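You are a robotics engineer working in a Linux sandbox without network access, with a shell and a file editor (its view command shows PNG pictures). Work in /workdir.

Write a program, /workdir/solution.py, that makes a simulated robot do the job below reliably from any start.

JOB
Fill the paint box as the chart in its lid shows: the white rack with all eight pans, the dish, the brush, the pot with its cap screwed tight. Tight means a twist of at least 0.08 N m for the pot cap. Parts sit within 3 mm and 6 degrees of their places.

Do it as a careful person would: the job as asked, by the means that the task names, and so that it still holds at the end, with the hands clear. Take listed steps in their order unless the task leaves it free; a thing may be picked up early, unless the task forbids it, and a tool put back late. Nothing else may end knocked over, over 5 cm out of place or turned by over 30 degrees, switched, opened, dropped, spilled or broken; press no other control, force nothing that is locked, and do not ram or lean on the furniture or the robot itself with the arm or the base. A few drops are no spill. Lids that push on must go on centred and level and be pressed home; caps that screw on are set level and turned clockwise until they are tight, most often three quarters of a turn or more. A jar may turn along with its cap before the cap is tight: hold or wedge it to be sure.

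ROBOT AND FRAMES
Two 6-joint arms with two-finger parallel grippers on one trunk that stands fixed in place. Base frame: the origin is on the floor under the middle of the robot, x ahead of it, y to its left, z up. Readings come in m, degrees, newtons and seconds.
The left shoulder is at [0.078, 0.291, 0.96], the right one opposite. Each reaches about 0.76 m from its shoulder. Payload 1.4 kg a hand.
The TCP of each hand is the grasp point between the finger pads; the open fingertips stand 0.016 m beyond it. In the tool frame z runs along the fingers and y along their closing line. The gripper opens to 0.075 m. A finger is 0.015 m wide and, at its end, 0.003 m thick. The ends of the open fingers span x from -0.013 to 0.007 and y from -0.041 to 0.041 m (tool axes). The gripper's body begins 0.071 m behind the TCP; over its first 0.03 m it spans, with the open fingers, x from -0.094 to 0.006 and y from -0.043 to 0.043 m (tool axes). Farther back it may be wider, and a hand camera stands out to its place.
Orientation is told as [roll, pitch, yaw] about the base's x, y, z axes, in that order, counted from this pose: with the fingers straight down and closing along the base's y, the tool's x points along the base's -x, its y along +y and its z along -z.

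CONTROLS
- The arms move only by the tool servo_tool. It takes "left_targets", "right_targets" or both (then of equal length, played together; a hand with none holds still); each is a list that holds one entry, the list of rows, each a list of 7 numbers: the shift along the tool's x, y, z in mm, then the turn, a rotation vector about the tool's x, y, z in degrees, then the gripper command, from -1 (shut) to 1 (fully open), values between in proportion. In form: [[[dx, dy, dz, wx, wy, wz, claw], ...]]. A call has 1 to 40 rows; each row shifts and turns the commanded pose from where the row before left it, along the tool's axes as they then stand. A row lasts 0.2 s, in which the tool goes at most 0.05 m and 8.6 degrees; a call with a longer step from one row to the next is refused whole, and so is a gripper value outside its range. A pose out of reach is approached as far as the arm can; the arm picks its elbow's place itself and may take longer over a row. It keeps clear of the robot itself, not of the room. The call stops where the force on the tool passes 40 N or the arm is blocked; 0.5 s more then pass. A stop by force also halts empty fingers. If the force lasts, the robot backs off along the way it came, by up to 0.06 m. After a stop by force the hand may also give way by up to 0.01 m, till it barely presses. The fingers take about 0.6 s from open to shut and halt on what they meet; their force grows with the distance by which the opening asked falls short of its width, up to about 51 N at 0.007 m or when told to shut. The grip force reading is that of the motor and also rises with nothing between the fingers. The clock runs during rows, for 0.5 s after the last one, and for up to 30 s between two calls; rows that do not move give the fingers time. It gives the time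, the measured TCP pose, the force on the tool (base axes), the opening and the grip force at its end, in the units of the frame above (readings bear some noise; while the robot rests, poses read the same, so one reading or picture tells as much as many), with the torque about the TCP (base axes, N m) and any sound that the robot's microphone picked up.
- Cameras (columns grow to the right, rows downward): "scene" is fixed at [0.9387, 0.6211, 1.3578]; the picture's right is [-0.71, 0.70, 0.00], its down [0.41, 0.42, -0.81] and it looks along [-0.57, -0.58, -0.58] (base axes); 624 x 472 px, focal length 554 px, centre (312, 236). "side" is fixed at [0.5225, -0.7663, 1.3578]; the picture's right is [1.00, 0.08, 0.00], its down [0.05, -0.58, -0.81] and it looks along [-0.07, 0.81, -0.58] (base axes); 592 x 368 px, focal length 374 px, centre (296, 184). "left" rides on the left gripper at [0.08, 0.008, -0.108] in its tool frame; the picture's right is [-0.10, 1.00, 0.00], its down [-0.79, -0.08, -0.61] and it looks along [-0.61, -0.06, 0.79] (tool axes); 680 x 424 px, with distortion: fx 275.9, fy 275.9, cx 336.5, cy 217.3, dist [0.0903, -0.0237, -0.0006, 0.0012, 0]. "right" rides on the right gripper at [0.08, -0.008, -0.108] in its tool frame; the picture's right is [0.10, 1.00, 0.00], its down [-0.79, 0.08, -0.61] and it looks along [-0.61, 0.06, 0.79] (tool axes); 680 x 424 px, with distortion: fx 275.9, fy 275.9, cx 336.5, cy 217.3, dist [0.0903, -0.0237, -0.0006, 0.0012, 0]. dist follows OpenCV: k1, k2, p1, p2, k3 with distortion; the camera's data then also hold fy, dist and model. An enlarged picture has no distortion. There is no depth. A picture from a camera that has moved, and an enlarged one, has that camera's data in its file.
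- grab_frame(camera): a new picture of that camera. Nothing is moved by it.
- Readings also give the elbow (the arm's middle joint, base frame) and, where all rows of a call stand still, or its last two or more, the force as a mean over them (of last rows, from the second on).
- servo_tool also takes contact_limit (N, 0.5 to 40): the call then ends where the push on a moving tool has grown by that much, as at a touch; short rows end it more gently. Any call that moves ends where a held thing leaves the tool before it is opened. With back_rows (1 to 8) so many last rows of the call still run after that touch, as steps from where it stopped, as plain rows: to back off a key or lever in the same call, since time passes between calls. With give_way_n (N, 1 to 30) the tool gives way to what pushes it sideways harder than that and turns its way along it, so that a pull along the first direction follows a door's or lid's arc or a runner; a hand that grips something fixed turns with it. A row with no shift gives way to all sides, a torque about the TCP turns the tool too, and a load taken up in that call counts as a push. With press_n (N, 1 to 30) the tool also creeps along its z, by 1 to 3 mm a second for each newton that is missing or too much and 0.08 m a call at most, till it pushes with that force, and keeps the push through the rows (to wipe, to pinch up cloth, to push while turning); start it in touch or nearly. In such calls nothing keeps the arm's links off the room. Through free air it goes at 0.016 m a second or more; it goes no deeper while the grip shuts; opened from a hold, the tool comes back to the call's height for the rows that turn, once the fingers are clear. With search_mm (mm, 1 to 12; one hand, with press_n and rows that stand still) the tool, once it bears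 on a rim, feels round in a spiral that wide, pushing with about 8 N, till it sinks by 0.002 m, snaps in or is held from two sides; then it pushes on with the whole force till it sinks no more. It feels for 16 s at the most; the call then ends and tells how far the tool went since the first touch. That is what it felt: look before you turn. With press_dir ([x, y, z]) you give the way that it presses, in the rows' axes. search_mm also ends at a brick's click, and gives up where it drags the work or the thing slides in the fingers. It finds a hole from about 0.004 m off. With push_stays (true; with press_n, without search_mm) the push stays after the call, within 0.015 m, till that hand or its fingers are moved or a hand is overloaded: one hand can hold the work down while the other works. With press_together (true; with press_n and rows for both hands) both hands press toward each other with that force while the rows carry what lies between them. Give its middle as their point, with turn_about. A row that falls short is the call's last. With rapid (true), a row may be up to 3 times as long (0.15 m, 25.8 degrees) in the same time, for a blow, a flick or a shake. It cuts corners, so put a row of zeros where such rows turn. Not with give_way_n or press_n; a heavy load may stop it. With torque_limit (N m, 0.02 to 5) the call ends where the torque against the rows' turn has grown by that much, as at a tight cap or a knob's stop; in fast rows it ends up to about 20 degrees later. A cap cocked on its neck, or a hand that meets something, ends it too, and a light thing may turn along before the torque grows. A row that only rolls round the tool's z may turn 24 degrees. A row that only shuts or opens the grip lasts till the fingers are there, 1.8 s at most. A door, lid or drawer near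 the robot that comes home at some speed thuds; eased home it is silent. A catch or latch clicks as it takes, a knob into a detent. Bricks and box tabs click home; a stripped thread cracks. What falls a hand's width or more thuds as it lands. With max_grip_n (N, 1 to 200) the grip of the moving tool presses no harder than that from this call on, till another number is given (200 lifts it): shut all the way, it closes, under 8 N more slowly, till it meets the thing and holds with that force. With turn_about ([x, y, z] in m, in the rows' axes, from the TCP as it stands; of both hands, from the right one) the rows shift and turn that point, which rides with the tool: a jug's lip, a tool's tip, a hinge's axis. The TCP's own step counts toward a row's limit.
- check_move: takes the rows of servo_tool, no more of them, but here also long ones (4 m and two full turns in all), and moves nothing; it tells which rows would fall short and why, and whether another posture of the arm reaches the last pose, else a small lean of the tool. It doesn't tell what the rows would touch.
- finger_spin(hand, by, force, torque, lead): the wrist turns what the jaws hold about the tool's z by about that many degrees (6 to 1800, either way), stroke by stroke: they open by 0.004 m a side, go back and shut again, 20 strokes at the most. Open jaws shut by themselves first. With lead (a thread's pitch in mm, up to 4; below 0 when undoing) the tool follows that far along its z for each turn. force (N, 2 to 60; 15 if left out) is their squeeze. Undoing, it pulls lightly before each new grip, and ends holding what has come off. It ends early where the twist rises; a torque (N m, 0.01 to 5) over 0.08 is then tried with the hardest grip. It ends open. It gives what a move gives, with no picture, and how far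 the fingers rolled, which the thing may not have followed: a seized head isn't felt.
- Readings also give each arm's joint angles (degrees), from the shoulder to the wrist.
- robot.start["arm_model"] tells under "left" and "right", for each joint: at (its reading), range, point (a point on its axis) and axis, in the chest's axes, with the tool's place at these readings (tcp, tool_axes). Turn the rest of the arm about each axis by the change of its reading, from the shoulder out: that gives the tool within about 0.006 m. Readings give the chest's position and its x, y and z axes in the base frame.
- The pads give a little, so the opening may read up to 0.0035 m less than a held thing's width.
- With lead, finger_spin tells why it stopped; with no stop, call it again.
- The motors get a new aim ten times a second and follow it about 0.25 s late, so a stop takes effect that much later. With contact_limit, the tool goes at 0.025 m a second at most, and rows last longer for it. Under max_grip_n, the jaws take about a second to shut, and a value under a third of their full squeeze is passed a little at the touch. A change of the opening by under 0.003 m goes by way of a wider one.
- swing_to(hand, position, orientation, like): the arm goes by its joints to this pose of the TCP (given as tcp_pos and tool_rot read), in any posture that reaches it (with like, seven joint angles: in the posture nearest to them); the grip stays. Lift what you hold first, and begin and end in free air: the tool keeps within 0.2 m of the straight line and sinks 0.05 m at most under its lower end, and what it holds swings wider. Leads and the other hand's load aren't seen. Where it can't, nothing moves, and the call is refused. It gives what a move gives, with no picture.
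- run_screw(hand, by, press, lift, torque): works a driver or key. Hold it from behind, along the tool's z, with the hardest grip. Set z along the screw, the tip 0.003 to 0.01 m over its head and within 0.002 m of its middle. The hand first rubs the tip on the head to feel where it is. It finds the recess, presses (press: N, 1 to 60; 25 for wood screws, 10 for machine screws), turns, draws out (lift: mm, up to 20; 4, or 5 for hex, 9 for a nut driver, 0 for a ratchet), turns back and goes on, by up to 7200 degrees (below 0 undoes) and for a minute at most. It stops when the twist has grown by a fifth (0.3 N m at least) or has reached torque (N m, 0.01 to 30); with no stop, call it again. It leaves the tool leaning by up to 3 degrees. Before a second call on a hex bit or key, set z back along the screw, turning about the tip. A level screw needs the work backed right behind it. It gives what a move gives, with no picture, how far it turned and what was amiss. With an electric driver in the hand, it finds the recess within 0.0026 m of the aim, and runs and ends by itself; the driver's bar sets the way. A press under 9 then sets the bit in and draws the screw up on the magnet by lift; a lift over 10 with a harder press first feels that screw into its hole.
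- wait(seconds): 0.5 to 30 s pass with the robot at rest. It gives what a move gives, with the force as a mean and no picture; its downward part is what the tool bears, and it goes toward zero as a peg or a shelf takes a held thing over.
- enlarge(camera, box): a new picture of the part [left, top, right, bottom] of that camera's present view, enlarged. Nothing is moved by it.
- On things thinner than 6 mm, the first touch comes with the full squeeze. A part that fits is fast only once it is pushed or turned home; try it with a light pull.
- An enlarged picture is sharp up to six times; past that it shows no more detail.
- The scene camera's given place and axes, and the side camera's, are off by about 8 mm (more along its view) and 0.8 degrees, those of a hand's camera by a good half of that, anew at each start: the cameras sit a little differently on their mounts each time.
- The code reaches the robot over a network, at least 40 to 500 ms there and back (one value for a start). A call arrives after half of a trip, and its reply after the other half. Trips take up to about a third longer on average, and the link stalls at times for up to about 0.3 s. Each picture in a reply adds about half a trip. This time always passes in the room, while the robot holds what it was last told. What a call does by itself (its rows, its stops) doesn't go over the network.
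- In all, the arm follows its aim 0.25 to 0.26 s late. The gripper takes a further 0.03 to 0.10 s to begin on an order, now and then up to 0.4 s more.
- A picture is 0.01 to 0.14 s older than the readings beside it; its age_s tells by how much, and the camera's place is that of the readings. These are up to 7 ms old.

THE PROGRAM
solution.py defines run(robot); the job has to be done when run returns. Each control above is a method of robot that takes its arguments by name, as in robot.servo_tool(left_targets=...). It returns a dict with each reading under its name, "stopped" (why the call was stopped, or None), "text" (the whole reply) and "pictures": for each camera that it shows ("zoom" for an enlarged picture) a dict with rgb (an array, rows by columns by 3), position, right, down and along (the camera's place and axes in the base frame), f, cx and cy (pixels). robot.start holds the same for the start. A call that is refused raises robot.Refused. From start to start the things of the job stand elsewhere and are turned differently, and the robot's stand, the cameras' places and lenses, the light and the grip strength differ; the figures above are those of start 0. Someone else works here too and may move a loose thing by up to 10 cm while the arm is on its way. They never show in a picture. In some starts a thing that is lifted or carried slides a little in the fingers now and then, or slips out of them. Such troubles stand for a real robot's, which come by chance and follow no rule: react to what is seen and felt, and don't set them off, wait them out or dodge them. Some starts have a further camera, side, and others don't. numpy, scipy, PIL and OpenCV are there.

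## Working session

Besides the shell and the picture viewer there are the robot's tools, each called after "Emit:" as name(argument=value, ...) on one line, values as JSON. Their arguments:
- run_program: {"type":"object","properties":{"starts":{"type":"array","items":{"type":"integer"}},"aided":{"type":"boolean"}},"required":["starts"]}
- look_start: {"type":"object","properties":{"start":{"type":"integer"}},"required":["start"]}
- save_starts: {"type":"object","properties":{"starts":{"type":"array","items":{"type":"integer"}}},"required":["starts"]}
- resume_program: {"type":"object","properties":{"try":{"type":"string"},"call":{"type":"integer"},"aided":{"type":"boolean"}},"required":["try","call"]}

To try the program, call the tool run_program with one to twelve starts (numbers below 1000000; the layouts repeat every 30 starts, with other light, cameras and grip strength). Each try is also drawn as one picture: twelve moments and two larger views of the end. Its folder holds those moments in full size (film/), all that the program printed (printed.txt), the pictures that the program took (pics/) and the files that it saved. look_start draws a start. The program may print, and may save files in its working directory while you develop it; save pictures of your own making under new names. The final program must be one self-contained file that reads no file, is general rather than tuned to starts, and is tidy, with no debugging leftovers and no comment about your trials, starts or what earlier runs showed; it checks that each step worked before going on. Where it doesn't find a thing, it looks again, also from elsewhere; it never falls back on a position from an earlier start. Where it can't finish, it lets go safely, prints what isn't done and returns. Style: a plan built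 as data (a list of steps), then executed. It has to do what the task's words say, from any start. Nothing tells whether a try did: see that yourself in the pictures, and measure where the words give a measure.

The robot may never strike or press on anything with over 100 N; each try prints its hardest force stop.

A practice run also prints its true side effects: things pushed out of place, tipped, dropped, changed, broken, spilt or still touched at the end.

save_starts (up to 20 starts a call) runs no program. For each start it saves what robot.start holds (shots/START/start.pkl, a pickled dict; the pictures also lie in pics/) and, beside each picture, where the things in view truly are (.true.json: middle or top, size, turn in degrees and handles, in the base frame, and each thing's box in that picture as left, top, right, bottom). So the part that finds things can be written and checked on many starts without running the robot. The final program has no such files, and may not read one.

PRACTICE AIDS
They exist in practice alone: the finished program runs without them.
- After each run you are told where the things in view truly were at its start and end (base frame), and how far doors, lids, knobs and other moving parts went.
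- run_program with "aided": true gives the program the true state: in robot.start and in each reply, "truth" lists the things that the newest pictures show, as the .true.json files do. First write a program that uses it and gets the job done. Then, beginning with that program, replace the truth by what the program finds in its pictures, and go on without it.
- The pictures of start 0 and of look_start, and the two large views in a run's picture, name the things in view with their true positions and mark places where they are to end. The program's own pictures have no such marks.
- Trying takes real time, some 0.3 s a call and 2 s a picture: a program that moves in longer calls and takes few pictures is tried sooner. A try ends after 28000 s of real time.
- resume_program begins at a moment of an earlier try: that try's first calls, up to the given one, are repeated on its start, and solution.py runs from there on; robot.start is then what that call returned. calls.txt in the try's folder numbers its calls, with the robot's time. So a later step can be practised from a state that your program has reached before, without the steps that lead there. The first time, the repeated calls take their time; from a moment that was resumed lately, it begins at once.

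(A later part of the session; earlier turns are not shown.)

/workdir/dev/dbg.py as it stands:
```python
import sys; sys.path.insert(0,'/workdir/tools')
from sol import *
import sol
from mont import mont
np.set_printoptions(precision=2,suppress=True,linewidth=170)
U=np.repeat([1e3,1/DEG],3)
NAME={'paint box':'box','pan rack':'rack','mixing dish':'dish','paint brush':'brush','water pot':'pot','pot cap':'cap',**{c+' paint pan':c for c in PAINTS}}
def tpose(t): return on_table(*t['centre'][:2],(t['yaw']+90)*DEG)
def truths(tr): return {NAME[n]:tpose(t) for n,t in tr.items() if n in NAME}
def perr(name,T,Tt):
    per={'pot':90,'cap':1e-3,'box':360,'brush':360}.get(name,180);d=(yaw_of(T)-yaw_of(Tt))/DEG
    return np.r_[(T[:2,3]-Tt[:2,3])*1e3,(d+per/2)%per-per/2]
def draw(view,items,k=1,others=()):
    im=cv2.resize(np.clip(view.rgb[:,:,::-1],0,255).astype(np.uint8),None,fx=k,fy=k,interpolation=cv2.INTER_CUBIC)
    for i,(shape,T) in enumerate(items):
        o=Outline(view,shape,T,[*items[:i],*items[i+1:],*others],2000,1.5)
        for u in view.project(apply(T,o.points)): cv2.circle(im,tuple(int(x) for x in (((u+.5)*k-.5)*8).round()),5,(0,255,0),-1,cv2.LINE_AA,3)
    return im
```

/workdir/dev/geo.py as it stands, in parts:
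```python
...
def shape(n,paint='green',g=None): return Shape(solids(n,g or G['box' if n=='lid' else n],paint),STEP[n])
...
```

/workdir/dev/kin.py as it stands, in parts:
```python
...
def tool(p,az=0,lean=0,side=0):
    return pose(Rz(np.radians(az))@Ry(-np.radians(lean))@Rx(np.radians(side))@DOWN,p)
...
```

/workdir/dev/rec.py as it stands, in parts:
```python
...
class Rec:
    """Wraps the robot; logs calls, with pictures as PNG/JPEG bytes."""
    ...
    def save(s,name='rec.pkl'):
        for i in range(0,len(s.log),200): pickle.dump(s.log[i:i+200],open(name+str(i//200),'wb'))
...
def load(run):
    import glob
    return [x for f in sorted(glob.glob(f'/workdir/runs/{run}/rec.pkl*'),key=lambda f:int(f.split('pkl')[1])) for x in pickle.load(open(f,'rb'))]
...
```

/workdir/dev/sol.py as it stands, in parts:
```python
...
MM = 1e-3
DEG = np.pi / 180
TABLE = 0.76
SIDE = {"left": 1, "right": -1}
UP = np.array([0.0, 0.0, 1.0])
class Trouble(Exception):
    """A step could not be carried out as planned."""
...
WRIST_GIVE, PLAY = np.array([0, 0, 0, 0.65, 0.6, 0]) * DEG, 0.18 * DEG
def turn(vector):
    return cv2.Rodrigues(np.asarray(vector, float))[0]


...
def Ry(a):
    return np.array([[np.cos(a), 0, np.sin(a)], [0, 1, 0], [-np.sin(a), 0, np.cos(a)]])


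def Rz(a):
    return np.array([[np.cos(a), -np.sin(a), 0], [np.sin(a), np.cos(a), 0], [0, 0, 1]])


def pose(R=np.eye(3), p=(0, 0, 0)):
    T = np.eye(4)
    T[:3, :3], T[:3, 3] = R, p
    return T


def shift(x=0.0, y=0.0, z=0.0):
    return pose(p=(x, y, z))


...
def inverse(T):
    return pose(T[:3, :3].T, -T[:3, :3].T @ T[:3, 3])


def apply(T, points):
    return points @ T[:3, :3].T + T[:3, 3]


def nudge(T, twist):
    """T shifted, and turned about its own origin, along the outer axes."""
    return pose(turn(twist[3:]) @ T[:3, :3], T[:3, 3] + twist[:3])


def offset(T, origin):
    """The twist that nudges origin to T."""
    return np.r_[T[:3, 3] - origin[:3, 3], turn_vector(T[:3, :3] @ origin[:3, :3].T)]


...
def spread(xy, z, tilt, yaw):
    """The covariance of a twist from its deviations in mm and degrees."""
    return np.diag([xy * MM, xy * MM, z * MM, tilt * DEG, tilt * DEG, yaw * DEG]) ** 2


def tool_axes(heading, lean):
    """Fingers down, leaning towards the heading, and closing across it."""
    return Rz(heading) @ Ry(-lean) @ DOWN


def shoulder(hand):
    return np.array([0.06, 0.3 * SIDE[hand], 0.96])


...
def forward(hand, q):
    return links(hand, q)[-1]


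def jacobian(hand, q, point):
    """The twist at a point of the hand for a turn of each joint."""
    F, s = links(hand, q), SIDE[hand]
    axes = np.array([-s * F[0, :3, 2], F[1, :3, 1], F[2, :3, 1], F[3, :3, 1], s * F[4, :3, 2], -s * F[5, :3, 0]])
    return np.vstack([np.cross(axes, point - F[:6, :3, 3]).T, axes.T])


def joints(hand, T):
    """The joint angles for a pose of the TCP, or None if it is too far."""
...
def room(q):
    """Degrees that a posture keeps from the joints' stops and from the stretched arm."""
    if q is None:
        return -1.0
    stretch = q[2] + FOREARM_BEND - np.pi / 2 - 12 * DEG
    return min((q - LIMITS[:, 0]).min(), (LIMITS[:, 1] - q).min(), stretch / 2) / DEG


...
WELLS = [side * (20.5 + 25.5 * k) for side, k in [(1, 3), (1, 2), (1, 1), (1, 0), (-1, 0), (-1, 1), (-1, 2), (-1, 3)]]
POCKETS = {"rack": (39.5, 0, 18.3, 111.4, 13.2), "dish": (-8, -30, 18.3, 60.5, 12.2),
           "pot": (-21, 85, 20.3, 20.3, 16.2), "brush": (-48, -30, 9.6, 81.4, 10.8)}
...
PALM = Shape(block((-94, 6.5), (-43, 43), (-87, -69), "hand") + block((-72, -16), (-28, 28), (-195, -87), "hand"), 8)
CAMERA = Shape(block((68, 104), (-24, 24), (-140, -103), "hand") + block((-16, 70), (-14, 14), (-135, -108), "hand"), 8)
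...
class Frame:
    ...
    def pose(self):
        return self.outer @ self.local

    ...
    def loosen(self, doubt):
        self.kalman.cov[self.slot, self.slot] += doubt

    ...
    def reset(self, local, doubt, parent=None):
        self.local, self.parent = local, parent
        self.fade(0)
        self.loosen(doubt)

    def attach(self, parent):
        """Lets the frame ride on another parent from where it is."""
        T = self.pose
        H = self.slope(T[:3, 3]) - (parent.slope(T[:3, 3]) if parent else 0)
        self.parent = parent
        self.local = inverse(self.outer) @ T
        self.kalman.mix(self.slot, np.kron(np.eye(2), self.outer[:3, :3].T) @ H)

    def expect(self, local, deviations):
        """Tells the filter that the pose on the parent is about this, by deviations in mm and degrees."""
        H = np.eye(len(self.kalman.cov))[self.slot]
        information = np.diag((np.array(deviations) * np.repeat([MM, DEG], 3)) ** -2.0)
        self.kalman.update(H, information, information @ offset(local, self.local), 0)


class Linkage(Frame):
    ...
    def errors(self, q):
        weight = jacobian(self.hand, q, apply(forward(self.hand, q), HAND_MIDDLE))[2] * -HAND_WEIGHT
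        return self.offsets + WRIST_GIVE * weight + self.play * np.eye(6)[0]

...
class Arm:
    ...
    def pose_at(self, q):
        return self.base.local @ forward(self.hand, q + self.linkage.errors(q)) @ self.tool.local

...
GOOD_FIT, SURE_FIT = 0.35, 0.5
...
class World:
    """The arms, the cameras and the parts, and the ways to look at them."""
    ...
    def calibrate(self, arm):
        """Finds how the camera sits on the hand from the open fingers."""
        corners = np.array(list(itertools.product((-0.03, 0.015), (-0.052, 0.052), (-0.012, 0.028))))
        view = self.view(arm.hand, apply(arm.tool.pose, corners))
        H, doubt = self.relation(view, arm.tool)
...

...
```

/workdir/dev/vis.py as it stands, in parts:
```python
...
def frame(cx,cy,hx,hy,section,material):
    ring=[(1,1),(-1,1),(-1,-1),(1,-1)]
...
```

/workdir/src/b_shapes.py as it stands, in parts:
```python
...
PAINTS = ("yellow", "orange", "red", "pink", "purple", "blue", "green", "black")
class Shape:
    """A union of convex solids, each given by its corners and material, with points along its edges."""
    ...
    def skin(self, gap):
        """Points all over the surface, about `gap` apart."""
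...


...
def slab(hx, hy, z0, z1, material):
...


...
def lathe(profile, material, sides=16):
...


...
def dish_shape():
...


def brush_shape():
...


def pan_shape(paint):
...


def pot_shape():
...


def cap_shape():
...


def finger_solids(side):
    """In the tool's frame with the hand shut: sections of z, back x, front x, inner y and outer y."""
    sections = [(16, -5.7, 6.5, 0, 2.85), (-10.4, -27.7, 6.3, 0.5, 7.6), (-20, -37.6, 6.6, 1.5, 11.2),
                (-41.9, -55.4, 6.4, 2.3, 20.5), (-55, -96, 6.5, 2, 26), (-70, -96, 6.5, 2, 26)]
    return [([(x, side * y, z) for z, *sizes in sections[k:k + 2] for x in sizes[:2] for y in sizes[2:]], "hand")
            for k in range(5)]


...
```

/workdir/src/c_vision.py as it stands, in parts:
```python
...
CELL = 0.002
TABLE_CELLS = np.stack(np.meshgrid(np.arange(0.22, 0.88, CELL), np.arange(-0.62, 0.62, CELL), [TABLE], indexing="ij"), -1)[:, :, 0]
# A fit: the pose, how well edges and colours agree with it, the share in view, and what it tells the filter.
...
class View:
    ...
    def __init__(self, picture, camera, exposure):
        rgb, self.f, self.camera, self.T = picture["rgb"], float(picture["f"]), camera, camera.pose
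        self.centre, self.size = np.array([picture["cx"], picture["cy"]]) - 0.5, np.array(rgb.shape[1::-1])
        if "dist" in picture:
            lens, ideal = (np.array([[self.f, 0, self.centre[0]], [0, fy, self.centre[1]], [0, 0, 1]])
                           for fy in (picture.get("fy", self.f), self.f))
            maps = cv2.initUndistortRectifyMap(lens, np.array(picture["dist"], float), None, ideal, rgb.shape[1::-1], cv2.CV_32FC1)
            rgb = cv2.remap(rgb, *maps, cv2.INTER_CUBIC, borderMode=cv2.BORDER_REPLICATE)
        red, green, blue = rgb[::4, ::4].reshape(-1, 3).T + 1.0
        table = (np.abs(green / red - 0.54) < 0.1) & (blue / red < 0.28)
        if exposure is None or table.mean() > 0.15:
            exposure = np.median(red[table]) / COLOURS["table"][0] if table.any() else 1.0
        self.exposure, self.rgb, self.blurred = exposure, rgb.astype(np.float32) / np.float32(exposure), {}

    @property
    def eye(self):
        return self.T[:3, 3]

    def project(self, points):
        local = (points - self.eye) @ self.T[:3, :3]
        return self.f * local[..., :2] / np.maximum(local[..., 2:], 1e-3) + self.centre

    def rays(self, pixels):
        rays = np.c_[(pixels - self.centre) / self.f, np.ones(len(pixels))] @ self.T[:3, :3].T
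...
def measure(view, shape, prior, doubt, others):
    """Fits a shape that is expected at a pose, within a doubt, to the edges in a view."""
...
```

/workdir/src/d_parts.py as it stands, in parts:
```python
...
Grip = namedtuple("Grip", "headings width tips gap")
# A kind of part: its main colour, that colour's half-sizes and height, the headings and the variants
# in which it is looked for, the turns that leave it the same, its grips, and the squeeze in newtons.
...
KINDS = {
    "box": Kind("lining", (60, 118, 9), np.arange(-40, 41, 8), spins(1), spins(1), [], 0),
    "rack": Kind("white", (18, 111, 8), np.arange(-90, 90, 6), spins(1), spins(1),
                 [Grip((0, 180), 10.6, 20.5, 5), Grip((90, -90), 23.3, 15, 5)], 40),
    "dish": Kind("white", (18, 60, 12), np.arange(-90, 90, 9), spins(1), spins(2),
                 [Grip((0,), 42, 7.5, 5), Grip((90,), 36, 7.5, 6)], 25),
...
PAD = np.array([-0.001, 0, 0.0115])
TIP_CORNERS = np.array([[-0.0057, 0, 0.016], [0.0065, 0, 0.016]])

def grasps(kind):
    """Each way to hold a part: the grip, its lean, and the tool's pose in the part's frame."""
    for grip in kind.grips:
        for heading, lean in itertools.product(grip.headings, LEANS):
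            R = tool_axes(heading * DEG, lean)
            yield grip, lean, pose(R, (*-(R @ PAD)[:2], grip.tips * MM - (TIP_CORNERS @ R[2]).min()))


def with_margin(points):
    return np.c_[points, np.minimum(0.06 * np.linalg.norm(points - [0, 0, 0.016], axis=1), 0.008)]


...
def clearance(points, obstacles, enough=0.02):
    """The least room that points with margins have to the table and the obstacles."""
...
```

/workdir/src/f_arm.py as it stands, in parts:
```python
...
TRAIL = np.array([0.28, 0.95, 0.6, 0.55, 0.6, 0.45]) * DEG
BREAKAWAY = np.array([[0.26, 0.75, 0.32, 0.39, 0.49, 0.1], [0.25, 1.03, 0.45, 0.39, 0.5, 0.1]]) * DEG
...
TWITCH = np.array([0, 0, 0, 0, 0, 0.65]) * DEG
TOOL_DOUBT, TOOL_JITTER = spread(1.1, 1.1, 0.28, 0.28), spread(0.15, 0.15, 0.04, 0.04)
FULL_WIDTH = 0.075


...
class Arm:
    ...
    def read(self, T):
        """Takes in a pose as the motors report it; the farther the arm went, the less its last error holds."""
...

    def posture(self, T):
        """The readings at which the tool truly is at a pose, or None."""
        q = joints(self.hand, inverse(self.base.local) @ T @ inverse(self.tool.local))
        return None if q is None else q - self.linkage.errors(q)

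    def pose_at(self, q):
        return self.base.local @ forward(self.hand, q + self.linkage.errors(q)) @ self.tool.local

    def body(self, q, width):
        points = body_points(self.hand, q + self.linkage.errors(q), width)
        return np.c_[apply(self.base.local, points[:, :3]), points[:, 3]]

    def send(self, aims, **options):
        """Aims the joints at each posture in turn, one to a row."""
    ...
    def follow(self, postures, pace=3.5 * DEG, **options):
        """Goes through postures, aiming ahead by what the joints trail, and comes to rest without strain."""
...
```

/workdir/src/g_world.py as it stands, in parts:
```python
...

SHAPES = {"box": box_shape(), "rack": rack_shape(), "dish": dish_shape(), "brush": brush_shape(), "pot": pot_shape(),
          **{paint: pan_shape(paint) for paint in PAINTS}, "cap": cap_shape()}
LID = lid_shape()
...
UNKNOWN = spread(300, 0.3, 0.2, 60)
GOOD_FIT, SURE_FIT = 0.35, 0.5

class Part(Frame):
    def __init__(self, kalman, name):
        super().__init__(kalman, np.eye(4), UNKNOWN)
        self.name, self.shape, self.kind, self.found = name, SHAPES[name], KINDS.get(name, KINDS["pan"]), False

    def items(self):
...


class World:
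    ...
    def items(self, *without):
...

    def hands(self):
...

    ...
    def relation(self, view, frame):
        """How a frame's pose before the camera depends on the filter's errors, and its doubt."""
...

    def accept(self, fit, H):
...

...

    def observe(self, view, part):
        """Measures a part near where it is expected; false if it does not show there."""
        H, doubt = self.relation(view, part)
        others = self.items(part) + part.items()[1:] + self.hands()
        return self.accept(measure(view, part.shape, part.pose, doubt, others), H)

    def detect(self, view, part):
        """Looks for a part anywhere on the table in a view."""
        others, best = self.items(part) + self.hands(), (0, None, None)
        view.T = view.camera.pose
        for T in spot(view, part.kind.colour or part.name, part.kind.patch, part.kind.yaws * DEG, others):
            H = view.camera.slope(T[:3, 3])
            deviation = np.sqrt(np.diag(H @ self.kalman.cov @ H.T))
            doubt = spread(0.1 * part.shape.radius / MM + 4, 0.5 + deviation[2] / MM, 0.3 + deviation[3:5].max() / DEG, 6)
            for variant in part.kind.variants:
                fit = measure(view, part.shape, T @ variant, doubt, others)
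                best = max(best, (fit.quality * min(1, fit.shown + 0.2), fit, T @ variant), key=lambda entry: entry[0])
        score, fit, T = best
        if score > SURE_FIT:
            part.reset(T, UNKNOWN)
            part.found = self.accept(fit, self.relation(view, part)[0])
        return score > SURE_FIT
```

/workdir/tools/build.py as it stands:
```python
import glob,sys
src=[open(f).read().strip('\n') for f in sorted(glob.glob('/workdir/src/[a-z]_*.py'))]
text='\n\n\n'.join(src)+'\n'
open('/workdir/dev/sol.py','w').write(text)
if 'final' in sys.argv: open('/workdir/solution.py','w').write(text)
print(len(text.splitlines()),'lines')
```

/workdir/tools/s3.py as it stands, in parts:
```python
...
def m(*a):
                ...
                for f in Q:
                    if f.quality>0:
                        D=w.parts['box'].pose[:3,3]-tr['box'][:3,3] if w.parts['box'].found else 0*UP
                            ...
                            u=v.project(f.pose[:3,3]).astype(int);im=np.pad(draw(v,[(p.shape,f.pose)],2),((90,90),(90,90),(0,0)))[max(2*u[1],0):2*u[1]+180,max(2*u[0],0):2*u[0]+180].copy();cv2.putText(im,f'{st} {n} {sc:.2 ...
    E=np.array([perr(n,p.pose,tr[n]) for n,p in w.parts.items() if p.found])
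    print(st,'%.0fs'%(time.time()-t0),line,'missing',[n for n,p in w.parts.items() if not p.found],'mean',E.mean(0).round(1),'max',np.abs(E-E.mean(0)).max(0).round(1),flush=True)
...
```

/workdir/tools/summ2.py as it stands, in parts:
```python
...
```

View /workdir/view/a.png

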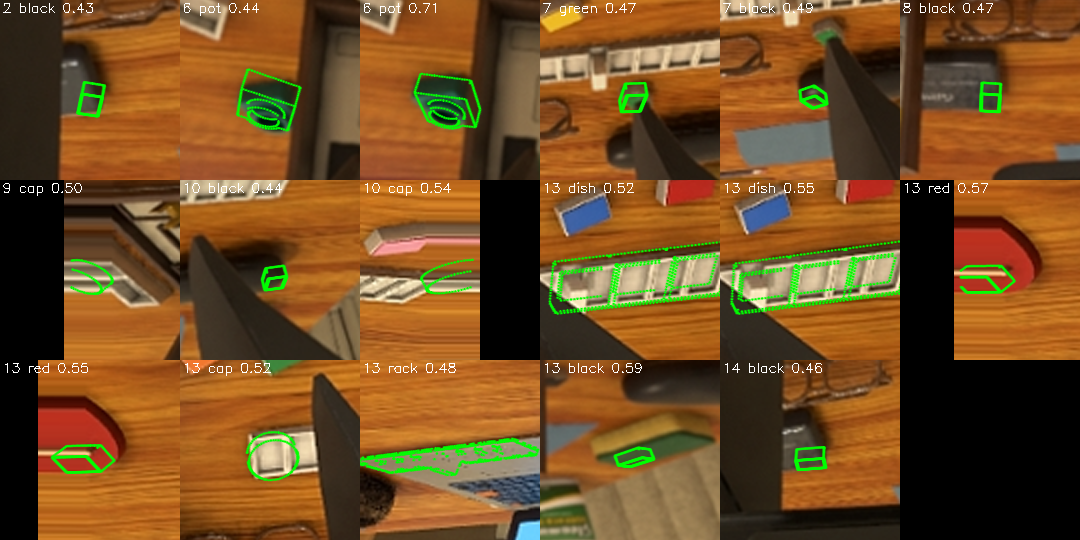

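```bash
cd /workdir && python - <<'E'
p='/workdir/src/c_vision.py';s=open(p).read()
a=s.index('        if "dist" in picture:');b=s.index('        red, green, blue')
s=s[:a]+'''        if "dist" in picture:
            rgb = self.straighten(rgb, picture.get("fy", self.f), np.array(picture["dist"], float))
'''+s[b:]
s=s.replace('''    @property
    def eye(self):''','''    def straighten(self, rgb, fy, distortion):
        lens = np.array([[self.f, 0, self.centre[0]], [0, fy, self.centre[1]], [0, 0, 1]])
        border = np.array([[[0, 0]], [[0, self.centre[1]]], [[self.centre[0], 0]]], float)
        rays = cv2.undistortPoints(border, lens, distortion)
        self.f = (np.linalg.norm(border - self.centre, axis=2) / np.linalg.norm(rays, axis=2)).max()
        ideal = np.array([[self.f, 0, self.centre[0]], [0, self.f, self.centre[1]], [0, 0, 1]])
        maps = cv2.initUndistortRectifyMap(lens, distortion, None, ideal, rgb.shape[1::-1], cv2.CV_32FC1)
        return cv2.remap(rgb, *maps, cv2.INTER_CUBIC, borderMode=cv2.BORDER_REPLICATE)

    @property
    def eye(self):''')
s=s.replace('np.arange(0.22, 0.88, CELL), np.arange(-0.62, 0.62, CELL)','np.arange(0.22, 0.86, CELL), np.arange(-0.66, 0.62, CELL)')
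open(p,'w').write(s)

p='/workdir/src/b_shapes.py';s=open(p).read()
s=s.replace('''def finger_solids''','''def stand_shape():
    """A red foot with an upright rod, which is no part of the job and must not be knocked over."""
    return Shape(lathe([(48, 0.8), (48, 8)], "handle", 32) + slab(7, 7, 8, 40, "hollow") + slab(3, 3, 40, 197, "hollow"), 4)


def finger_solids''')
open(p,'w').write(s)

p='/workdir/src/d_parts.py';s=open(p).read()
a=s.index('# A kind of part');b=s.index('PAD =')
s=s[:a]+'''# How a part is looked for: its main colour, that colour's half-sizes and height, the headings and
# the variants to try, and the quality of fit from which on it is surely the part.
Look = namedtuple("Look", "colour patch yaws variants sure")
# How a part is handled: the turns that leave it the same, its grips, and the squeeze in newtons.
Handling = namedtuple("Handling", "turns grips squeeze")


def spins(count):
    return [pose(Rz(2 * np.pi * k / count)) for k in range(count)]


LOOKS = {
    "box": Look("lining", (60, 118, 9), np.arange(-40, 41, 8), spins(1), 0.48),
    "rack": Look("white", (18, 111, 8), np.arange(-90, 90, 6), spins(1), 0.48),
    "dish": Look("white", (18, 60, 12), np.arange(-90, 90, 9), spins(1), 0.58),
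    "stand": Look("handle", (42, 42, 8), np.zeros(1), spins(1), 0.45),
    "brush": Look("handle", (5, 60, 8), np.arange(-90, 90, 5), [T @ shift(y=-0.02) for T in spins(2)], 0.5),
    "pot": Look("teal", (20, 20, 20), np.arange(-45, 45, 10), spins(1) + [pose(Rz(np.pi / 4))], 0.55),
    "cap": Look("white", (16, 16, 12), np.zeros(1), spins(1), 0.62),
    **{paint: Look(paint, (14, 9, 15), np.arange(-90, 90, 12), spins(1), 0.62) for paint in PAINTS}}
ROLLS = [shift(z=0.006) @ pose(Ry(a * DEG)) @ shift(z=-0.006) for a in (0, -12, 12, -24, 24, -36, 36)]
HANDLING = {
    "rack": Handling(spins(1), [Grip((0, 180), 10.6, 20.5, 5), Grip((90, -90), 23.3, 15, 5)], 40),
    "dish": Handling(spins(2), [Grip((0,), 42, 7.5, 5), Grip((90,), 36, 7.5, 6)], 25),
    "brush": Handling(ROLLS, [Grip((90, -90), 11.5, 2, 7)], 25),
    "pot": Handling(spins(4), [Grip((0,), 40, 10.5, 7)], 25),
    "cap": Handling(spins(24), [Grip((0,), 37, 4, 7)], 25),
    **{paint: Handling(spins(2), [Grip((0,), 19, 7.5, 6), Grip((90,), 30, 7.5, 6)], 25) for paint in PAINTS}}
LEANS = np.array([0, 8, 16, 24, 30, 36, 42, 48, -10, -20]) * DEG
'''+s[b:]
s=s.replace("def grasps(kind):","def grasps(handling):").replace("for grip in kind.grips:","for grip in handling.grips:")
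open(p,'w').write(s)

p='/workdir/src/f_arm.py';s=open(p).read()
a=s.index('    def posture(self, T)');b=s.index('    def pose_at')
s=s[:a]+'''    def posture(self, T):
        """The readings at which the tool, coming from where it is, truly is at a pose; or None."""
        q = joints(self.hand, inverse(self.base.local) @ T @ inverse(self.tool.local))
        if q is None:
            return None
        q = q - self.linkage.errors(q)
        if abs(q[0] - self.q[0]) > 0.05 * DEG:
            q[0] += self.linkage.play + PLAY * np.sign(q[0] - self.q[0])
        return q

'''+s[b:]
s=s.replace('''FULL_WIDTH = 0.075
''','''NUDGE_SCATTER = np.array([0.2, 0.12, 0.13, 0.13, 0.11, 0.1]) * DEG
STIFFNESS = np.array([80, 80, 80, 10, 10, 10])
FULL_WIDTH = 0.075
''')
s+='''
    def glide(self, T, pace=1.0 * DEG):
        """Goes to a pose nearby, about straight."""
        start = self.tool.pose
        way = offset(T, start)
        count = int(np.linalg.norm(way[:3]) / 0.03) + 1
        postures = [self.posture(nudge(start, way * k / count)) for k in range(1, count + 1)]
        if min(map(room, postures)) < 0:
            raise Trouble(f"the {self.hand} arm cannot reach there")
        self.follow(postures, pace)

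    def error(self, T, point):
        """The twist, at a point given in the tool's frame, that would bring the tool to a pose."""
        return offset(T @ shift(*point), self.tool.pose @ shift(*point))

    def settle(self, T, point, tolerance):
        """Nudges as few joints as will do until the tool is at a pose, within a tolerance in mm and degrees."""
        tolerance = np.array(tolerance) * np.repeat([MM, DEG], 3)
        for _ in range(8):
            error = self.error(T, point) / tolerance
            if np.abs(error).max() < 1:
                return True
            J = jacobian(self.hand, self.q, apply(forward(self.hand, self.q), np.array(point))) / tolerance[:, None]
            options = []
            for moved in list(itertools.product((False, True), repeat=6))[1:]:
                change = np.linalg.lstsq(J * moved, error, rcond=1e-9)[0] * moved
                options.append((((J @ change - error) ** 2).sum() + 0.5 * ((J * NUDGE_SCATTER * moved) ** 2).sum(), tuple(change)))
            self.nudge_joints(np.array(min(options)[1]))
        return False

    def nudge_joints(self, change):
        """Breaks the joints loose for a small change, and learns how much that takes."""
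        start, sign = self.q, np.sign(change)
        if sign[0]:
            change[0] += self.linkage.play + PLAY * sign[0]
        side, joint = (sign < 0).astype(int), np.arange(6)
        peak = start + change + sign * self.breakaway[side, joint]
        self.send([peak + TWITCH, peak - TWITCH, peak + TWITCH, start + change - TWITCH, start + change])
        self.breakaway[side, joint] += 0.5 * sign * np.clip(start + change - self.q, -0.3 * DEG, 0.3 * DEG)
        self.breakaway = np.clip(self.breakaway, BREAKAWAY - 0.3 * DEG, BREAKAWAY + 0.5 * DEG)

    def strain(self, force, point):
        """How far beyond the joints to aim for the tool to push with a force at a point."""
        J = jacobian(self.hand, self.q, apply(forward(self.hand, self.q), np.array(point)))
        return J[:3].T @ force / STIFFNESS

    def press(self, newtons, point):
        """Pushes straight down on what the tool touches, and lets off again."""
        strain = self.strain(-newtons * UP, point)
        strain += TRAIL * np.tanh(strain / (0.5 * DEG))
        ramp = np.linspace(0, 1, int(np.abs(strain).max() / (2 * DEG)) + 3)[1:]
        start = self.q
        self.send([start + strain * share for share in (*ramp, 1, 1)])
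        pressed = self.q
        self.send([pressed + (start + strain - pressed) * (1 - share) for share in ramp])

    def grip(self, opening, **options):
        self.opening = opening
        self.send([joints(self.hand, self.aim)] * 3, **options)
'''
open(p,'w').write(s)

p='/workdir/src/g_world.py';s=open(p).read()
s=s.replace('''"dish": dish_shape(), "brush": brush_shape(), "pot": pot_shape(),
          **{paint: pan_shape(paint) for paint in PAINTS}, "cap": cap_shape()}''','''"dish": dish_shape(), "stand": stand_shape(), "brush": brush_shape(),
          "pot": pot_shape(), **{paint: pan_shape(paint) for paint in PAINTS}, "cap": cap_shape()}''')
s=s.replace("GOOD_FIT, SURE_FIT = 0.35, 0.5","GOOD_FIT = 0.35")
s=s.replace('''        self.name, self.shape, self.kind, self.found = name, SHAPES[name], KINDS.get(name, KINDS["pan"]), False
''','''        self.name, self.shape, self.look, self.handling = name, SHAPES[name], LOOKS[name], HANDLING.get(name)
        self.found, self.skin = False, self.shape.skin(0.008)

    def corners(self, margin=0.0):
        low, high = self.shape.low - margin, self.shape.high + margin
        return apply(self.pose, np.array(list(itertools.product(*zip(low, high)))))

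    def rides_on(self, frame):
        return self.parent is frame or isinstance(self.parent, Part) and self.parent.rides_on(frame)
''')
a=s.index('    def observe(self');b=s.index('    def detect(self')
s=s[:a]+'''    def observe(self, view, part, slack=None):
        """Measures a part where it is expected or, if it may have slid, within the slack. Gives the fit."""
        H, doubt = self.relation(view, part)
        others = self.items(part) + part.items()[1:] + self.hands()
        fit = measure(view, part.shape, part.pose, doubt, others)
        if slack is not None and fit.shown > 0.2 and fit.quality < 0.85:
            own = H[:, part.slot]
            wide = measure(view, part.shape, part.pose, doubt + own @ slack @ own.T, others)
            if wide.quality > max(fit.quality + 0.06, part.look.sure - 0.1):
                part.loosen(slack)
                fit = wide
        self.accept(fit, H)
        return fit

'''+s[b:]
s=s.replace("part.kind.colour or part.name, part.kind.patch, part.kind.yaws","part.look.colour, part.look.patch, part.look.yaws").replace("part.kind.variants","part.look.variants").replace("score > SURE_FIT","score > part.look.sure")
open(p,'w').write(s)
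E
python tools/build.py; sed -i "s/for n,p in w.parts.items() if p.found\]/for n,p in w.parts.items() if p.found and n in tr]/; s/if f.quality>0:/if f.quality>0 and n=='stand': S.setdefault((n,True),[]).append(f.quality)\n                    elif f.quality>0:/" tools/s3.py; python tools/s3.py 0,1,2,5,6,7,8,9,10,12,13,14
```

```text
1049 lines
0 7s  missing ['stand'] mean [ 7.8 -0.9  0.2] max [4.2 1.8 3.7]
1 7s  box@1r rack@1r dish@1r brush@1r pot@1r yellow@1r orange@1r red@1r pink@1r purple@1r green@1r black@1r cap@1r blue@2l missing ['stand'] mean [-1.5 -1.4 -0.2] max [3.5 0.6 2.3]
2 9s  dish@1r missing ['stand'] mean [9.7 2.4 0.3] max [3.9 1.5 1.5]
5 7s  missing [] mean [-1.1 -3.  -0.8] max [6.3 2.2 1.9]
6 9s  pot@1r missing ['stand'] mean [ 3.3 -2.8 -0.4] max [3.5 2.1 1.1]
7 8s  box@1l rack@1l dish@1l stand@1l brush@1l pot@1l yellow@1l orange@1l red@1l pink@1l purple@1l blue@1l green@1l cap@1l black@1r missing [] mean [ 6.2  1.  -0. ] max [2.3 1.5 1.5]
8 8s  missing ['stand'] mean [ 9.2 -8.2 -1. ] max [5.6 2.2 1. ]
9 8s  stand@1r missing ['cap'] mean [-6.6 -1.   0.4] max [4.3 2.  0.8]
10 8s  red@1l missing ['stand'] mean [-4.7 -3.9 -0.4] max [4.5 2.6 0.9]
12 7s  stand@2l missing [] mean [ 0.4 -1.5 -0.2] max [2.6 1.6 0.7]
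13 9s  rack@1l missing ['stand', 'black'] mean [-3.1  2.   0.2] max [0.6 1.  0.8]
14 7s  missing [] mean [12.2 16.9  1.8] max [12.1  5.2  1.8]
box true [0.48 0.53 0.65 0.65 0.71 0.71 0.71 0.73 0.73 0.74 0.74 0.74] false [0.46 0.34 0.25 0.23]
rack true [0.42 0.5  0.55 0.57 0.57 0.58 0.59 0.59 0.61 0.61 0.61 0.62] false [0.41 0.39 0.39 0.38]
dish true [0.63 0.63 0.63 0.64 0.64 0.7  0.7  0.7  0.72 0.72 0.72 0.73] false [0.52 0.46 0.45 0.42]
stand true [0.04 0.09 0.09 0.1  0.12 0.13 0.13 0.17 0.22 0.22 0.23 0.24] false []
brush true [0.36 0.37 0.44 0.44 0.55 0.55 0.61 0.61 0.62 0.63 0.64 0.71] false [0.57 0.57 0.56 0.54]
pot true [0.5  0.51 0.56 0.62 0.63 0.65 0.65 0.66 0.68 0.7  0.7  0.7 ] false [0.7  0.58 0.54 0.43]
yellow true [0.51 0.73 0.79 0.83 0.84 0.86 0.86 0.89 0.9  0.9  0.91 0.95] false [0.09 0.07 0.07 0.05]
orange true [0.51 0.52 0.6  0.64 0.66 0.79 0.8  0.81 0.81 0.88 0.88 0.92] false [0.3  0.28 0.27 0.23]
red true [0.67 0.75 0.8  0.8  0.81 0.85 0.85 0.86 0.89 0.91 0.93 0.93] false [0.41 0.4  0.4  0.39]
pink true [0.85 0.85 0.86 0.87 0.87 0.88 0.89 0.92 0.92 0.95 0.95 0.99] false [0.36 0.29 0.21 0.18]
purple true [0.84 0.85 0.87 0.92 0.92 0.93 0.93 0.94 0.96 0.96 0.96 0.96] false []
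blue true [0.81 0.83 0.83 0.86 0.89 0.91 0.91 0.95 0.95 0.95 0.97 0.97] false []
green true [0.79 0.83 0.84 0.84 0.88 0.9  0.91 0.92 0.93 0.94 0.95 0.98] false [0.41 0.41 0.31 0.22]
black true [0.57 0.63 0.64 0.67 0.69 0.82 0.87 0.89 0.9  0.91 0.94 0.95] false [0.57 0.53 0.53 0.49]
cap true [0.78 0.8  0.82 0.82 0.83 0.87 0.87 0.87 0.89 0.89 0.91] false [0.47 0.39 0.35 0.27]
```

```bash
cd /workdir
cat > src/h_planner.py <<'E'
# ---------------------------------------------------------------- choosing grasps and ways

# A way to stand at a part: what it costs, the turn of the part that is used, and the way in and out.
Stance = namedtuple("Stance", "cost turn away")
# A way to move a part with one grasp.
Move = namedtuple("Move", "cost arm grip hold pick place")
HOVER = 0.035


def stance(arm, T, width, obstacles):
    """The cost of having the tool at a pose, and a free way out from there; None if it cannot be."""
    q = arm.posture(T)
    if room(q) < 3:
        return None
    clear = clearance(arm.body(q, width), obstacles)
    if clear < -0.5 * MM:
        return None
    outward = T[:3, 3] - shoulder(arm.hand)
    for away in (UP, -T[:3, 2]):
        above = [arm.posture(shift(*away * HOVER * share) @ T) for share in (0.3, 1)]
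        if min(map(room, above)) > 1.5 and all(clearance(arm.body(a, width), obstacles) > min(clear, 0.004) - MM for a in above):
            lean = np.arccos(np.clip(-T[2, 2], -1, 1))
            return ((lean / (30 * DEG)) ** 2 + 1.5 * np.exp(-clear / (1.5 * MM)) + 4 / room(q) + 0.3 * (q[5] / (90 * DEG)) ** 2
                    + 2 * np.hypot(*outward[:2]) + (away is not UP)), away
    return None


def stances(world, part, T, opened, obstacles, keys=None):
    """The best stance at a part in a pose, for each arm and grasp that has one."""
    found = {}
    for arm, (index, (grip, hold)) in itertools.product(world.arms.values(), enumerate(grasps(part.handling))):
        if keys is None or (arm, index) in keys:
            width = (grip.width + (2 * grip.gap if opened else 1)) * MM
            options = [(stance(arm, T @ S @ hold, width, obstacles), S) for S in part.handling.turns]
            options = [Stance(option[0], S, option[1]) for option, S in options if option]
            if options:
                found[arm, index] = min(options, key=lambda option: option.cost)
    return found


def best_move(part, picks, places):
    holds = grasps(part.handling)
    moves = [Move(picks[key].cost + 1.5 * places[key].cost, key[0], *holds[key[1]], picks[key], places[key])
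             for key in picks if key in places]
    return min(moves, key=lambda move: move.cost, default=None)


def route(world, arm, goal, load=None):
    """Postures that lead to a goal clear of everything, as low and as short as may be."""
    start, width = arm.q, max(arm.width, arm.opening)
    other = next(a for a in world.arms.values() if a is not arm)
    carried = [part for part in world.parts.values() if part is load or load and part.rides_on(load)]
    obstacles = world.items(*carried) + [(shape, other.tool.pose) for shape in (PALM, CAMERA)]

    def margins(q):
        points, T = arm.body(q, width), arm.pose_at(q)
        if load:
            points = np.vstack([points, np.pad(apply(T @ load.local, load.skin), ((0, 0), (0, 1)))])
        return T[:3, 3], clearance(points, obstacles), (points[:, 2] - points[:, 3]).min() - TABLE

    ends, checked = [margins(start), margins(goal)], {}

    def allowed(q):
        place, clear, height = margins(q)
        gone = [np.linalg.norm(place - end[0]) for end in ends]
        return (clear > min(0.012, *(end[1] - MM + 0.2 * d for end, d in zip(ends, gone)))
                and height > min(0.025, *(end[2] - MM + 0.2 * d for end, d in zip(ends, gone))))

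    def free(a, b):
        key = (*a, *b)
        if key not in checked:
            shares = np.linspace(0, 1, int(np.abs(b - a).max() / (1.5 * DEG)) + 3)[1:]
            checked[key] = all(allowed(a + (b - a) * t) for t in np.random.default_rng(0).permutation(shares))
        return checked[key]

    def detours(q):
        T = arm.pose_at(q)
        inward = (shoulder(arm.hand) - T[:3, 3]) * [1, 1, 0]
        inward /= np.linalg.norm(inward)
        yield 0, q
        for up, back in itertools.product((0.015, 0.035, 0.07, 0.12, 0.18), (0, 0.06, 0.13)):
            for lean in (0, 12 * DEG):
                via = arm.posture(nudge(T, np.r_[up * UP + back * inward, lean * np.cross(UP, inward)]))
                if room(via) > 1.5:
                    yield up + 0.8 * back + 0.2 * lean, via
                    break

    pairs = sorted(itertools.product(detours(start), detours(goal)), key=lambda pair: pair[0][0] + pair[1][0])
    for (_, a), (_, b) in pairs:
        if free(start, a) and free(b, goal) and free(a, b):
            return [q for q in (a, b) if q is not start and q is not goal] + [goal]
    raise Trouble(f"no free way for the {arm.hand} arm")
E
python - <<'E'
p='/workdir/src/d_parts.py';s=open(p).read()
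a=s.index('def grasps(');b=s.index('def with_margin')
s=s[:a]+'''def grasps(handling):
    """Each way to hold a part: the grip, and the tool's pose in the part's frame."""
    axes = [(grip, tool_axes(heading * DEG, lean)) for grip in handling.grips for heading in grip.headings for lean in LEANS]
    return [(grip, pose(R, (*-(R @ PAD)[:2], grip.tips * MM - (TIP_CORNERS @ R[2]).min()))) for grip, R in axes]


'''+s[b:]
open(p,'w').write(s)
E
cat > src/i_job.py <<'E'
# ---------------------------------------------------------------- the job

# A step: a part, what it goes into, its pose there, how high the rim stands over that, and the push that seats it.
Step = namedtuple("Step", "part home seat rim push")
# Where the left hand looks from: x, y, z, heading and lean. The right hand's places mirror these.
LOOKOUTS = [(0.36, 0.18, 1.0, 0, 0), (0.36, 0.18, 1.0, 0, 28), (0.40, 0.36, 1.0, -15, 20), (0.30, 0.33, 0.98, 0, 0)]
PARKED = (0.24, 0.42, 0.97, 25, 5)
MOVED = spread(7, 0.1, 0.1, 8)
SLID = spread(3, 3, 6, 6)


def make_plan(chart):
    def pocket(name, height):
        return shift(*np.array([*POCKETS[name][:2], height]) * MM)

    return [*(Step(paint, "rack", shift(0, y * MM, 3 * MM), 6 * MM, 4) for paint, y in zip(chart, WELLS)),
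            Step("rack", "box", pocket("rack", 7.8), 5 * MM, 6),
            Step("dish", "box", pocket("dish", 7.8), 4 * MM, 5),
            Step("brush", "box", pocket("brush", 15.5), 10 * MM, 8),
            Step("pot", "box", pocket("pot", 7.8), 8 * MM, 5)]


class Job:
    def __init__(self, robot):
        self.world = World(robot)
        self.parts, self.arms = self.world.parts, self.world.arms

    def travel(self, arm, T, load=None):
        goal = arm.posture(T)
        if room(goal) < 0.5:
            raise Trouble(f"the {arm.hand} arm cannot reach there")
        arm.follow(route(self.world, arm, goal, load))

    def station(self, arm, x, y, z, heading, lean):
        side = SIDE[arm.hand]
        T = pose(tool_axes(side * heading * DEG, lean * DEG), (x, side * y, z))
        if np.linalg.norm(arm.tool.pose[:3, 3] - T[:3, 3]) > 0.03 or np.abs(arm.posture(T) - arm.q).max() > 5 * DEG:
            self.travel(arm, T)

    def make_way_for(self, arm):
        for other in self.arms.values():
            if other is not arm:
                self.station(other, *PARKED)

    def review(self, view):
        """Follows up all loose parts in a wide view, and looks for those that are lost."""
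        for part in self.parts.values():
            if part.found and part.parent is None:
                part.loosen(spread(0.5, 0, 0, 0.5))
                fit = self.world.observe(view, part, MOVED)
                part.found = fit.quality > GOOD_FIT or fit.shown < 0.7
        for part in self.parts.values():
            if not part.found and (self.parts["box"].found or part.name == "box"):
                self.world.detect(view, part)

    def survey(self):
        for k, lookout in enumerate(LOOKOUTS):
            for arm in self.arms.values():
                self.station(arm, *lookout)
                if k == 0:
                    self.world.calibrate(arm)
                self.review(self.world.view(arm.hand))
            if k > 0 and all(part.found for part in self.parts.values() if part.handling):
                return

    def pick(self, part, move):
        arm, grip = move.arm, move.grip
        self.make_way_for(arm)
        arm.opening, expected = (grip.width + 2 * grip.gap) * MM, part.pose

        def goal():
            return part.pose @ move.pick.turn @ move.hold

        self.travel(arm, shift(*move.pick.away * HOVER) @ goal())
        self.review(self.world.view(arm.hand))
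        change = offset(part.pose, expected)
        if not part.found or np.linalg.norm(change[:3]) > 0.015 or abs(change[5]) > 12 * DEG:
            raise Trouble(f"the {part.name} is not where it was")
        arm.glide(shift(*move.pick.away * 0.4 * HOVER) @ goal())
        arm.glide(goal())
        if self.world.observe(self.world.view(arm.hand, part.corners(0.012)), part, MOVED).quality < GOOD_FIT:
            raise Trouble(f"the {part.name} is not between the fingers")
        arm.settle(goal(), PAD, (1, 1, 0.8, 2, 2, 2.5))
        arm.grip(0, max_grip_n=part.handling.squeeze)
        self.check_hold(arm, part, grip)
        part.local = part.local @ move.pick.turn
        part.attach(arm.tool)
        part.loosen(np.diag([0.5 * MM, 3 * MM, 0.4 * MM, 3 * DEG, 1 * DEG, 4 * DEG]) ** 2)
        part.expect(inverse(move.hold), (50, 0.5, 50, 1, 50, 1))
        arm.glide(shift(*move.pick.away * HOVER) @ arm.tool.pose, 1.5 * DEG)
        self.check_hold(arm, part, grip)

    def check_hold(self, arm, part, grip):
        if not -4.5 < arm.width / MM - grip.width < 2.5:
            raise Trouble(f"the {part.name} is not held")

    def sight(self, arm, part, home, seat):
        """Measures the held part and what it goes into in one picture; gives its offset from the seat."""
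        view = self.world.view(arm.hand, np.vstack([part.corners(0.01), apply(home.pose @ seat @ inverse(part.pose), part.corners(0.022))]))
        fits = [self.world.observe(view, home, MOVED), self.world.observe(view, part, SLID)]
        if min(fit.quality for fit in fits) < GOOD_FIT:
            raise Trouble(f"the {part.name} or the {home.name} is not where it should be")
        return offset(inverse(home.pose @ seat) @ part.pose, np.eye(4))

    def insert(self, part, step, move):
        arm, home, seat = move.arm, self.parts[step.home], step.seat @ move.place.turn
        reach = np.abs(part.skin[:, :2]).max() / MM
        tolerance = np.array([0.35, 0.35, 0.8, *np.minimum(np.array([0.9, 0.9, 0.45]) / reach / DEG, [1.5, 1.5, 1])])

        def goal(height):
            return shift(z=height) @ home.pose @ seat @ inverse(part.local)

        self.travel(arm, shift(*move.place.away * 0.8 * HOVER) @ goal(0), part)
        self.check_hold(arm, part, move.grip)
        self.sight(arm, part, home, seat)
        for attempt in range(4):
            arm.glide(goal(step.rim + 2.5 * MM))
            for _ in range(3):
                self.sight(arm, part, home, seat)
                off = np.abs(arm.error(goal(step.rim + 2 * MM), part.local[:3, 3])) / np.repeat([MM, DEG], 3)
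                if (off < 1.4 * tolerance).all():
                    break
                arm.settle(goal(step.rim + 2 * MM), part.local[:3, 3], tolerance)
            arm.glide(shift(z=-step.rim - 3 * MM) @ arm.tool.pose, 0.5 * DEG)
            arm.press(step.push, part.local[:3, 3])
            part.loosen(spread(0.5, 0.5, 2, 2))
            home.loosen(spread(0.7, 0, 0, 0.5))
            off = self.sight(arm, part, home, seat)
            if off[2] < 1.8 * MM and np.hypot(*off[:2]) < 2 * MM and np.hypot(*off[3:5]) * reach < 2:
                self.release(arm, part, move, 1.5)
                part.reset(step.seat, spread(0.3, 0.3, 0.5, 0.6), home)
                arm.glide(shift(*move.place.away * HOVER) @ arm.tool.pose, 1.5 * DEG)
                return
        raise Trouble(f"the {part.name} does not go in")

    def release(self, arm, part, move, gap):
        arm.grip((move.grip.width + 2 * gap) * MM)
        part.attach(None)

    def put(self, step):
        part, home = self.parts[step.part], self.parts[step.home]
        obstacles = self.world.items(*[p for p in self.parts.values() if p is part])
        picks = stances(self.world, part, part.pose, True, obstacles)
        places = stances(self.world, part, home.pose @ step.seat, False, obstacles, picks)
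        move = best_move(part, picks, places)
        if move is None:
            raise Trouble(f"no way to move the {part.name}")
        self.pick(part, move)
        self.insert(part, step, move)


def run(robot):
    job = Job(robot)
    job.survey()
    for step in make_plan(PAINTS):
        job.put(step)
E
python tools/build.py
cat > dev/trace.py <<'E'
"""dev: wraps the job with logging"""
import sys,time,traceback,os
from dbg import *
from rec import Rec
class T: pass
def install(robot,pics=True):
    G=T();G.robot=robot;G.n=0;G.job=None
    os.makedirs('dbg',exist_ok=True)
    def clock():
        for n,k,r in robot.log[::-1]:
            if 'clock' in r: return r['clock']
    def P(*a): print('[%d %.0f]'%(len(robot.log)-1,clock()),*a,file=G.f,flush=True)
    G.P=P;G.f=open('trace.txt','w')
    def wrap(cls,name,after=None,before=None):
        o=getattr(cls,name)
        def f(self,*a,**k):
            if before: before(self,*a,**k)
            r=o(self,*a,**k)
            if after: after(self,r,*a,**k)
            return r
        setattr(cls,name,f)
    def lean(X): return np.arccos(-X[2,2])/DEG
    wrap(Job,'pick',before=lambda s,part,m,*a:P('PICK',part.name,m.arm.hand,'w',m.grip.width,'lean %.0f cost %.1f %.1f'%(lean(m.hold),m.pick.cost,m.place.cost),'q',m.arm.posture(part.pose@m.pick.turn@m.hold)/DEG),
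        after=lambda s,r,part,m,*a:P(' held w %.1f'%(m.arm.width*1e3),'in hand',offset(part.local,inverse(m.hold))*U))
    wrap(Job,'sight',after=lambda s,r,arm,part,*a:P('  sight',r*U,'q',G.q[-2:]))
    wrap(Arm,'glide',after=lambda s,r,X,*a,**k:P('  glide err',s.error(X,PAD)*U))
    G.nud=0
    def nb(s,c): G.nud+=1
    wrap(Arm,'nudge_joints',before=nb)
    def sa(s,r,X,p,t): P('  settle',r,G.nud,s.error(X,p)*U);G.nud=0
    wrap(Arm,'settle',after=sa)
    def pb(s,*a,**k): G.T0=s.tool.pose
    wrap(Arm,'press',before=pb,after=lambda s,r,*a,**k:P('  press moved',offset(s.tool.pose@shift(*PAD),G.T0@shift(*PAD))*U,'F',robot.log[-2][2].get(s.hand+'_wrist_force')))
    G.q=[];G.view=None
    def oa(s,r,view,part,*a):
        G.q.append(round(r.quality,2))
        if r.quality<GOOD_FIT and r.shown>.5: P('   poor',part.name,'%.2f %.2f'%(r.quality,r.shown))
    wrap(World,'observe',after=oa)
    wrap(World,'detect',after=lambda s,r,view,part,*a:r and P('   found',part.name,part.pose[:2,3]*1e3))
    def flush():
        if G.view and pics:
            v,n=G.view;w=G.job.world;v.T=v.camera.pose
            cv2.imwrite('dbg/%04d.jpg'%n,draw(v,w.items()+w.hands(),1),[1,80])
        G.view=None
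    G.flush=flush
    def va(s,r,*a,**k): G.view=(r,len(robot.log)-1)
    wrap(World,'view',before=lambda *a,**k:flush(),after=va)
    wrap(Arm,'send',before=lambda *a,**k:flush())
    def ji(s,r,*a): G.job=s
    wrap(Job,'__init__',after=ji)
    return G
def main(robot,body,pics=True):
    robot=Rec(robot);G=install(robot,pics);t0=time.process_time()
    try: body(robot,G)
    except Exception: traceback.print_exc(file=G.f);print(traceback.format_exc()[-300:])
    G.flush();G.P('cpu %.0f'%(time.process_time()-t0));robot.save()
E
cat > solution.py <<'E'
import sys; sys.path.insert(0,'/workdir/dev')
from trace import *
def body(robot,G):
    job=Job(robot);job.survey()
    for step in make_plan(PAINTS)[:4]:
        try: job.put(step)
        except Trouble as e:
            G.P('TROUBLE',e)
            if 'no way' not in str(e): raise
def run(robot): main(robot,body)
E
mv dev/trace.py dev/tr.py; sed -i 's/from trace import/from tr import/' solution.py
```

```text
1299 lines
```

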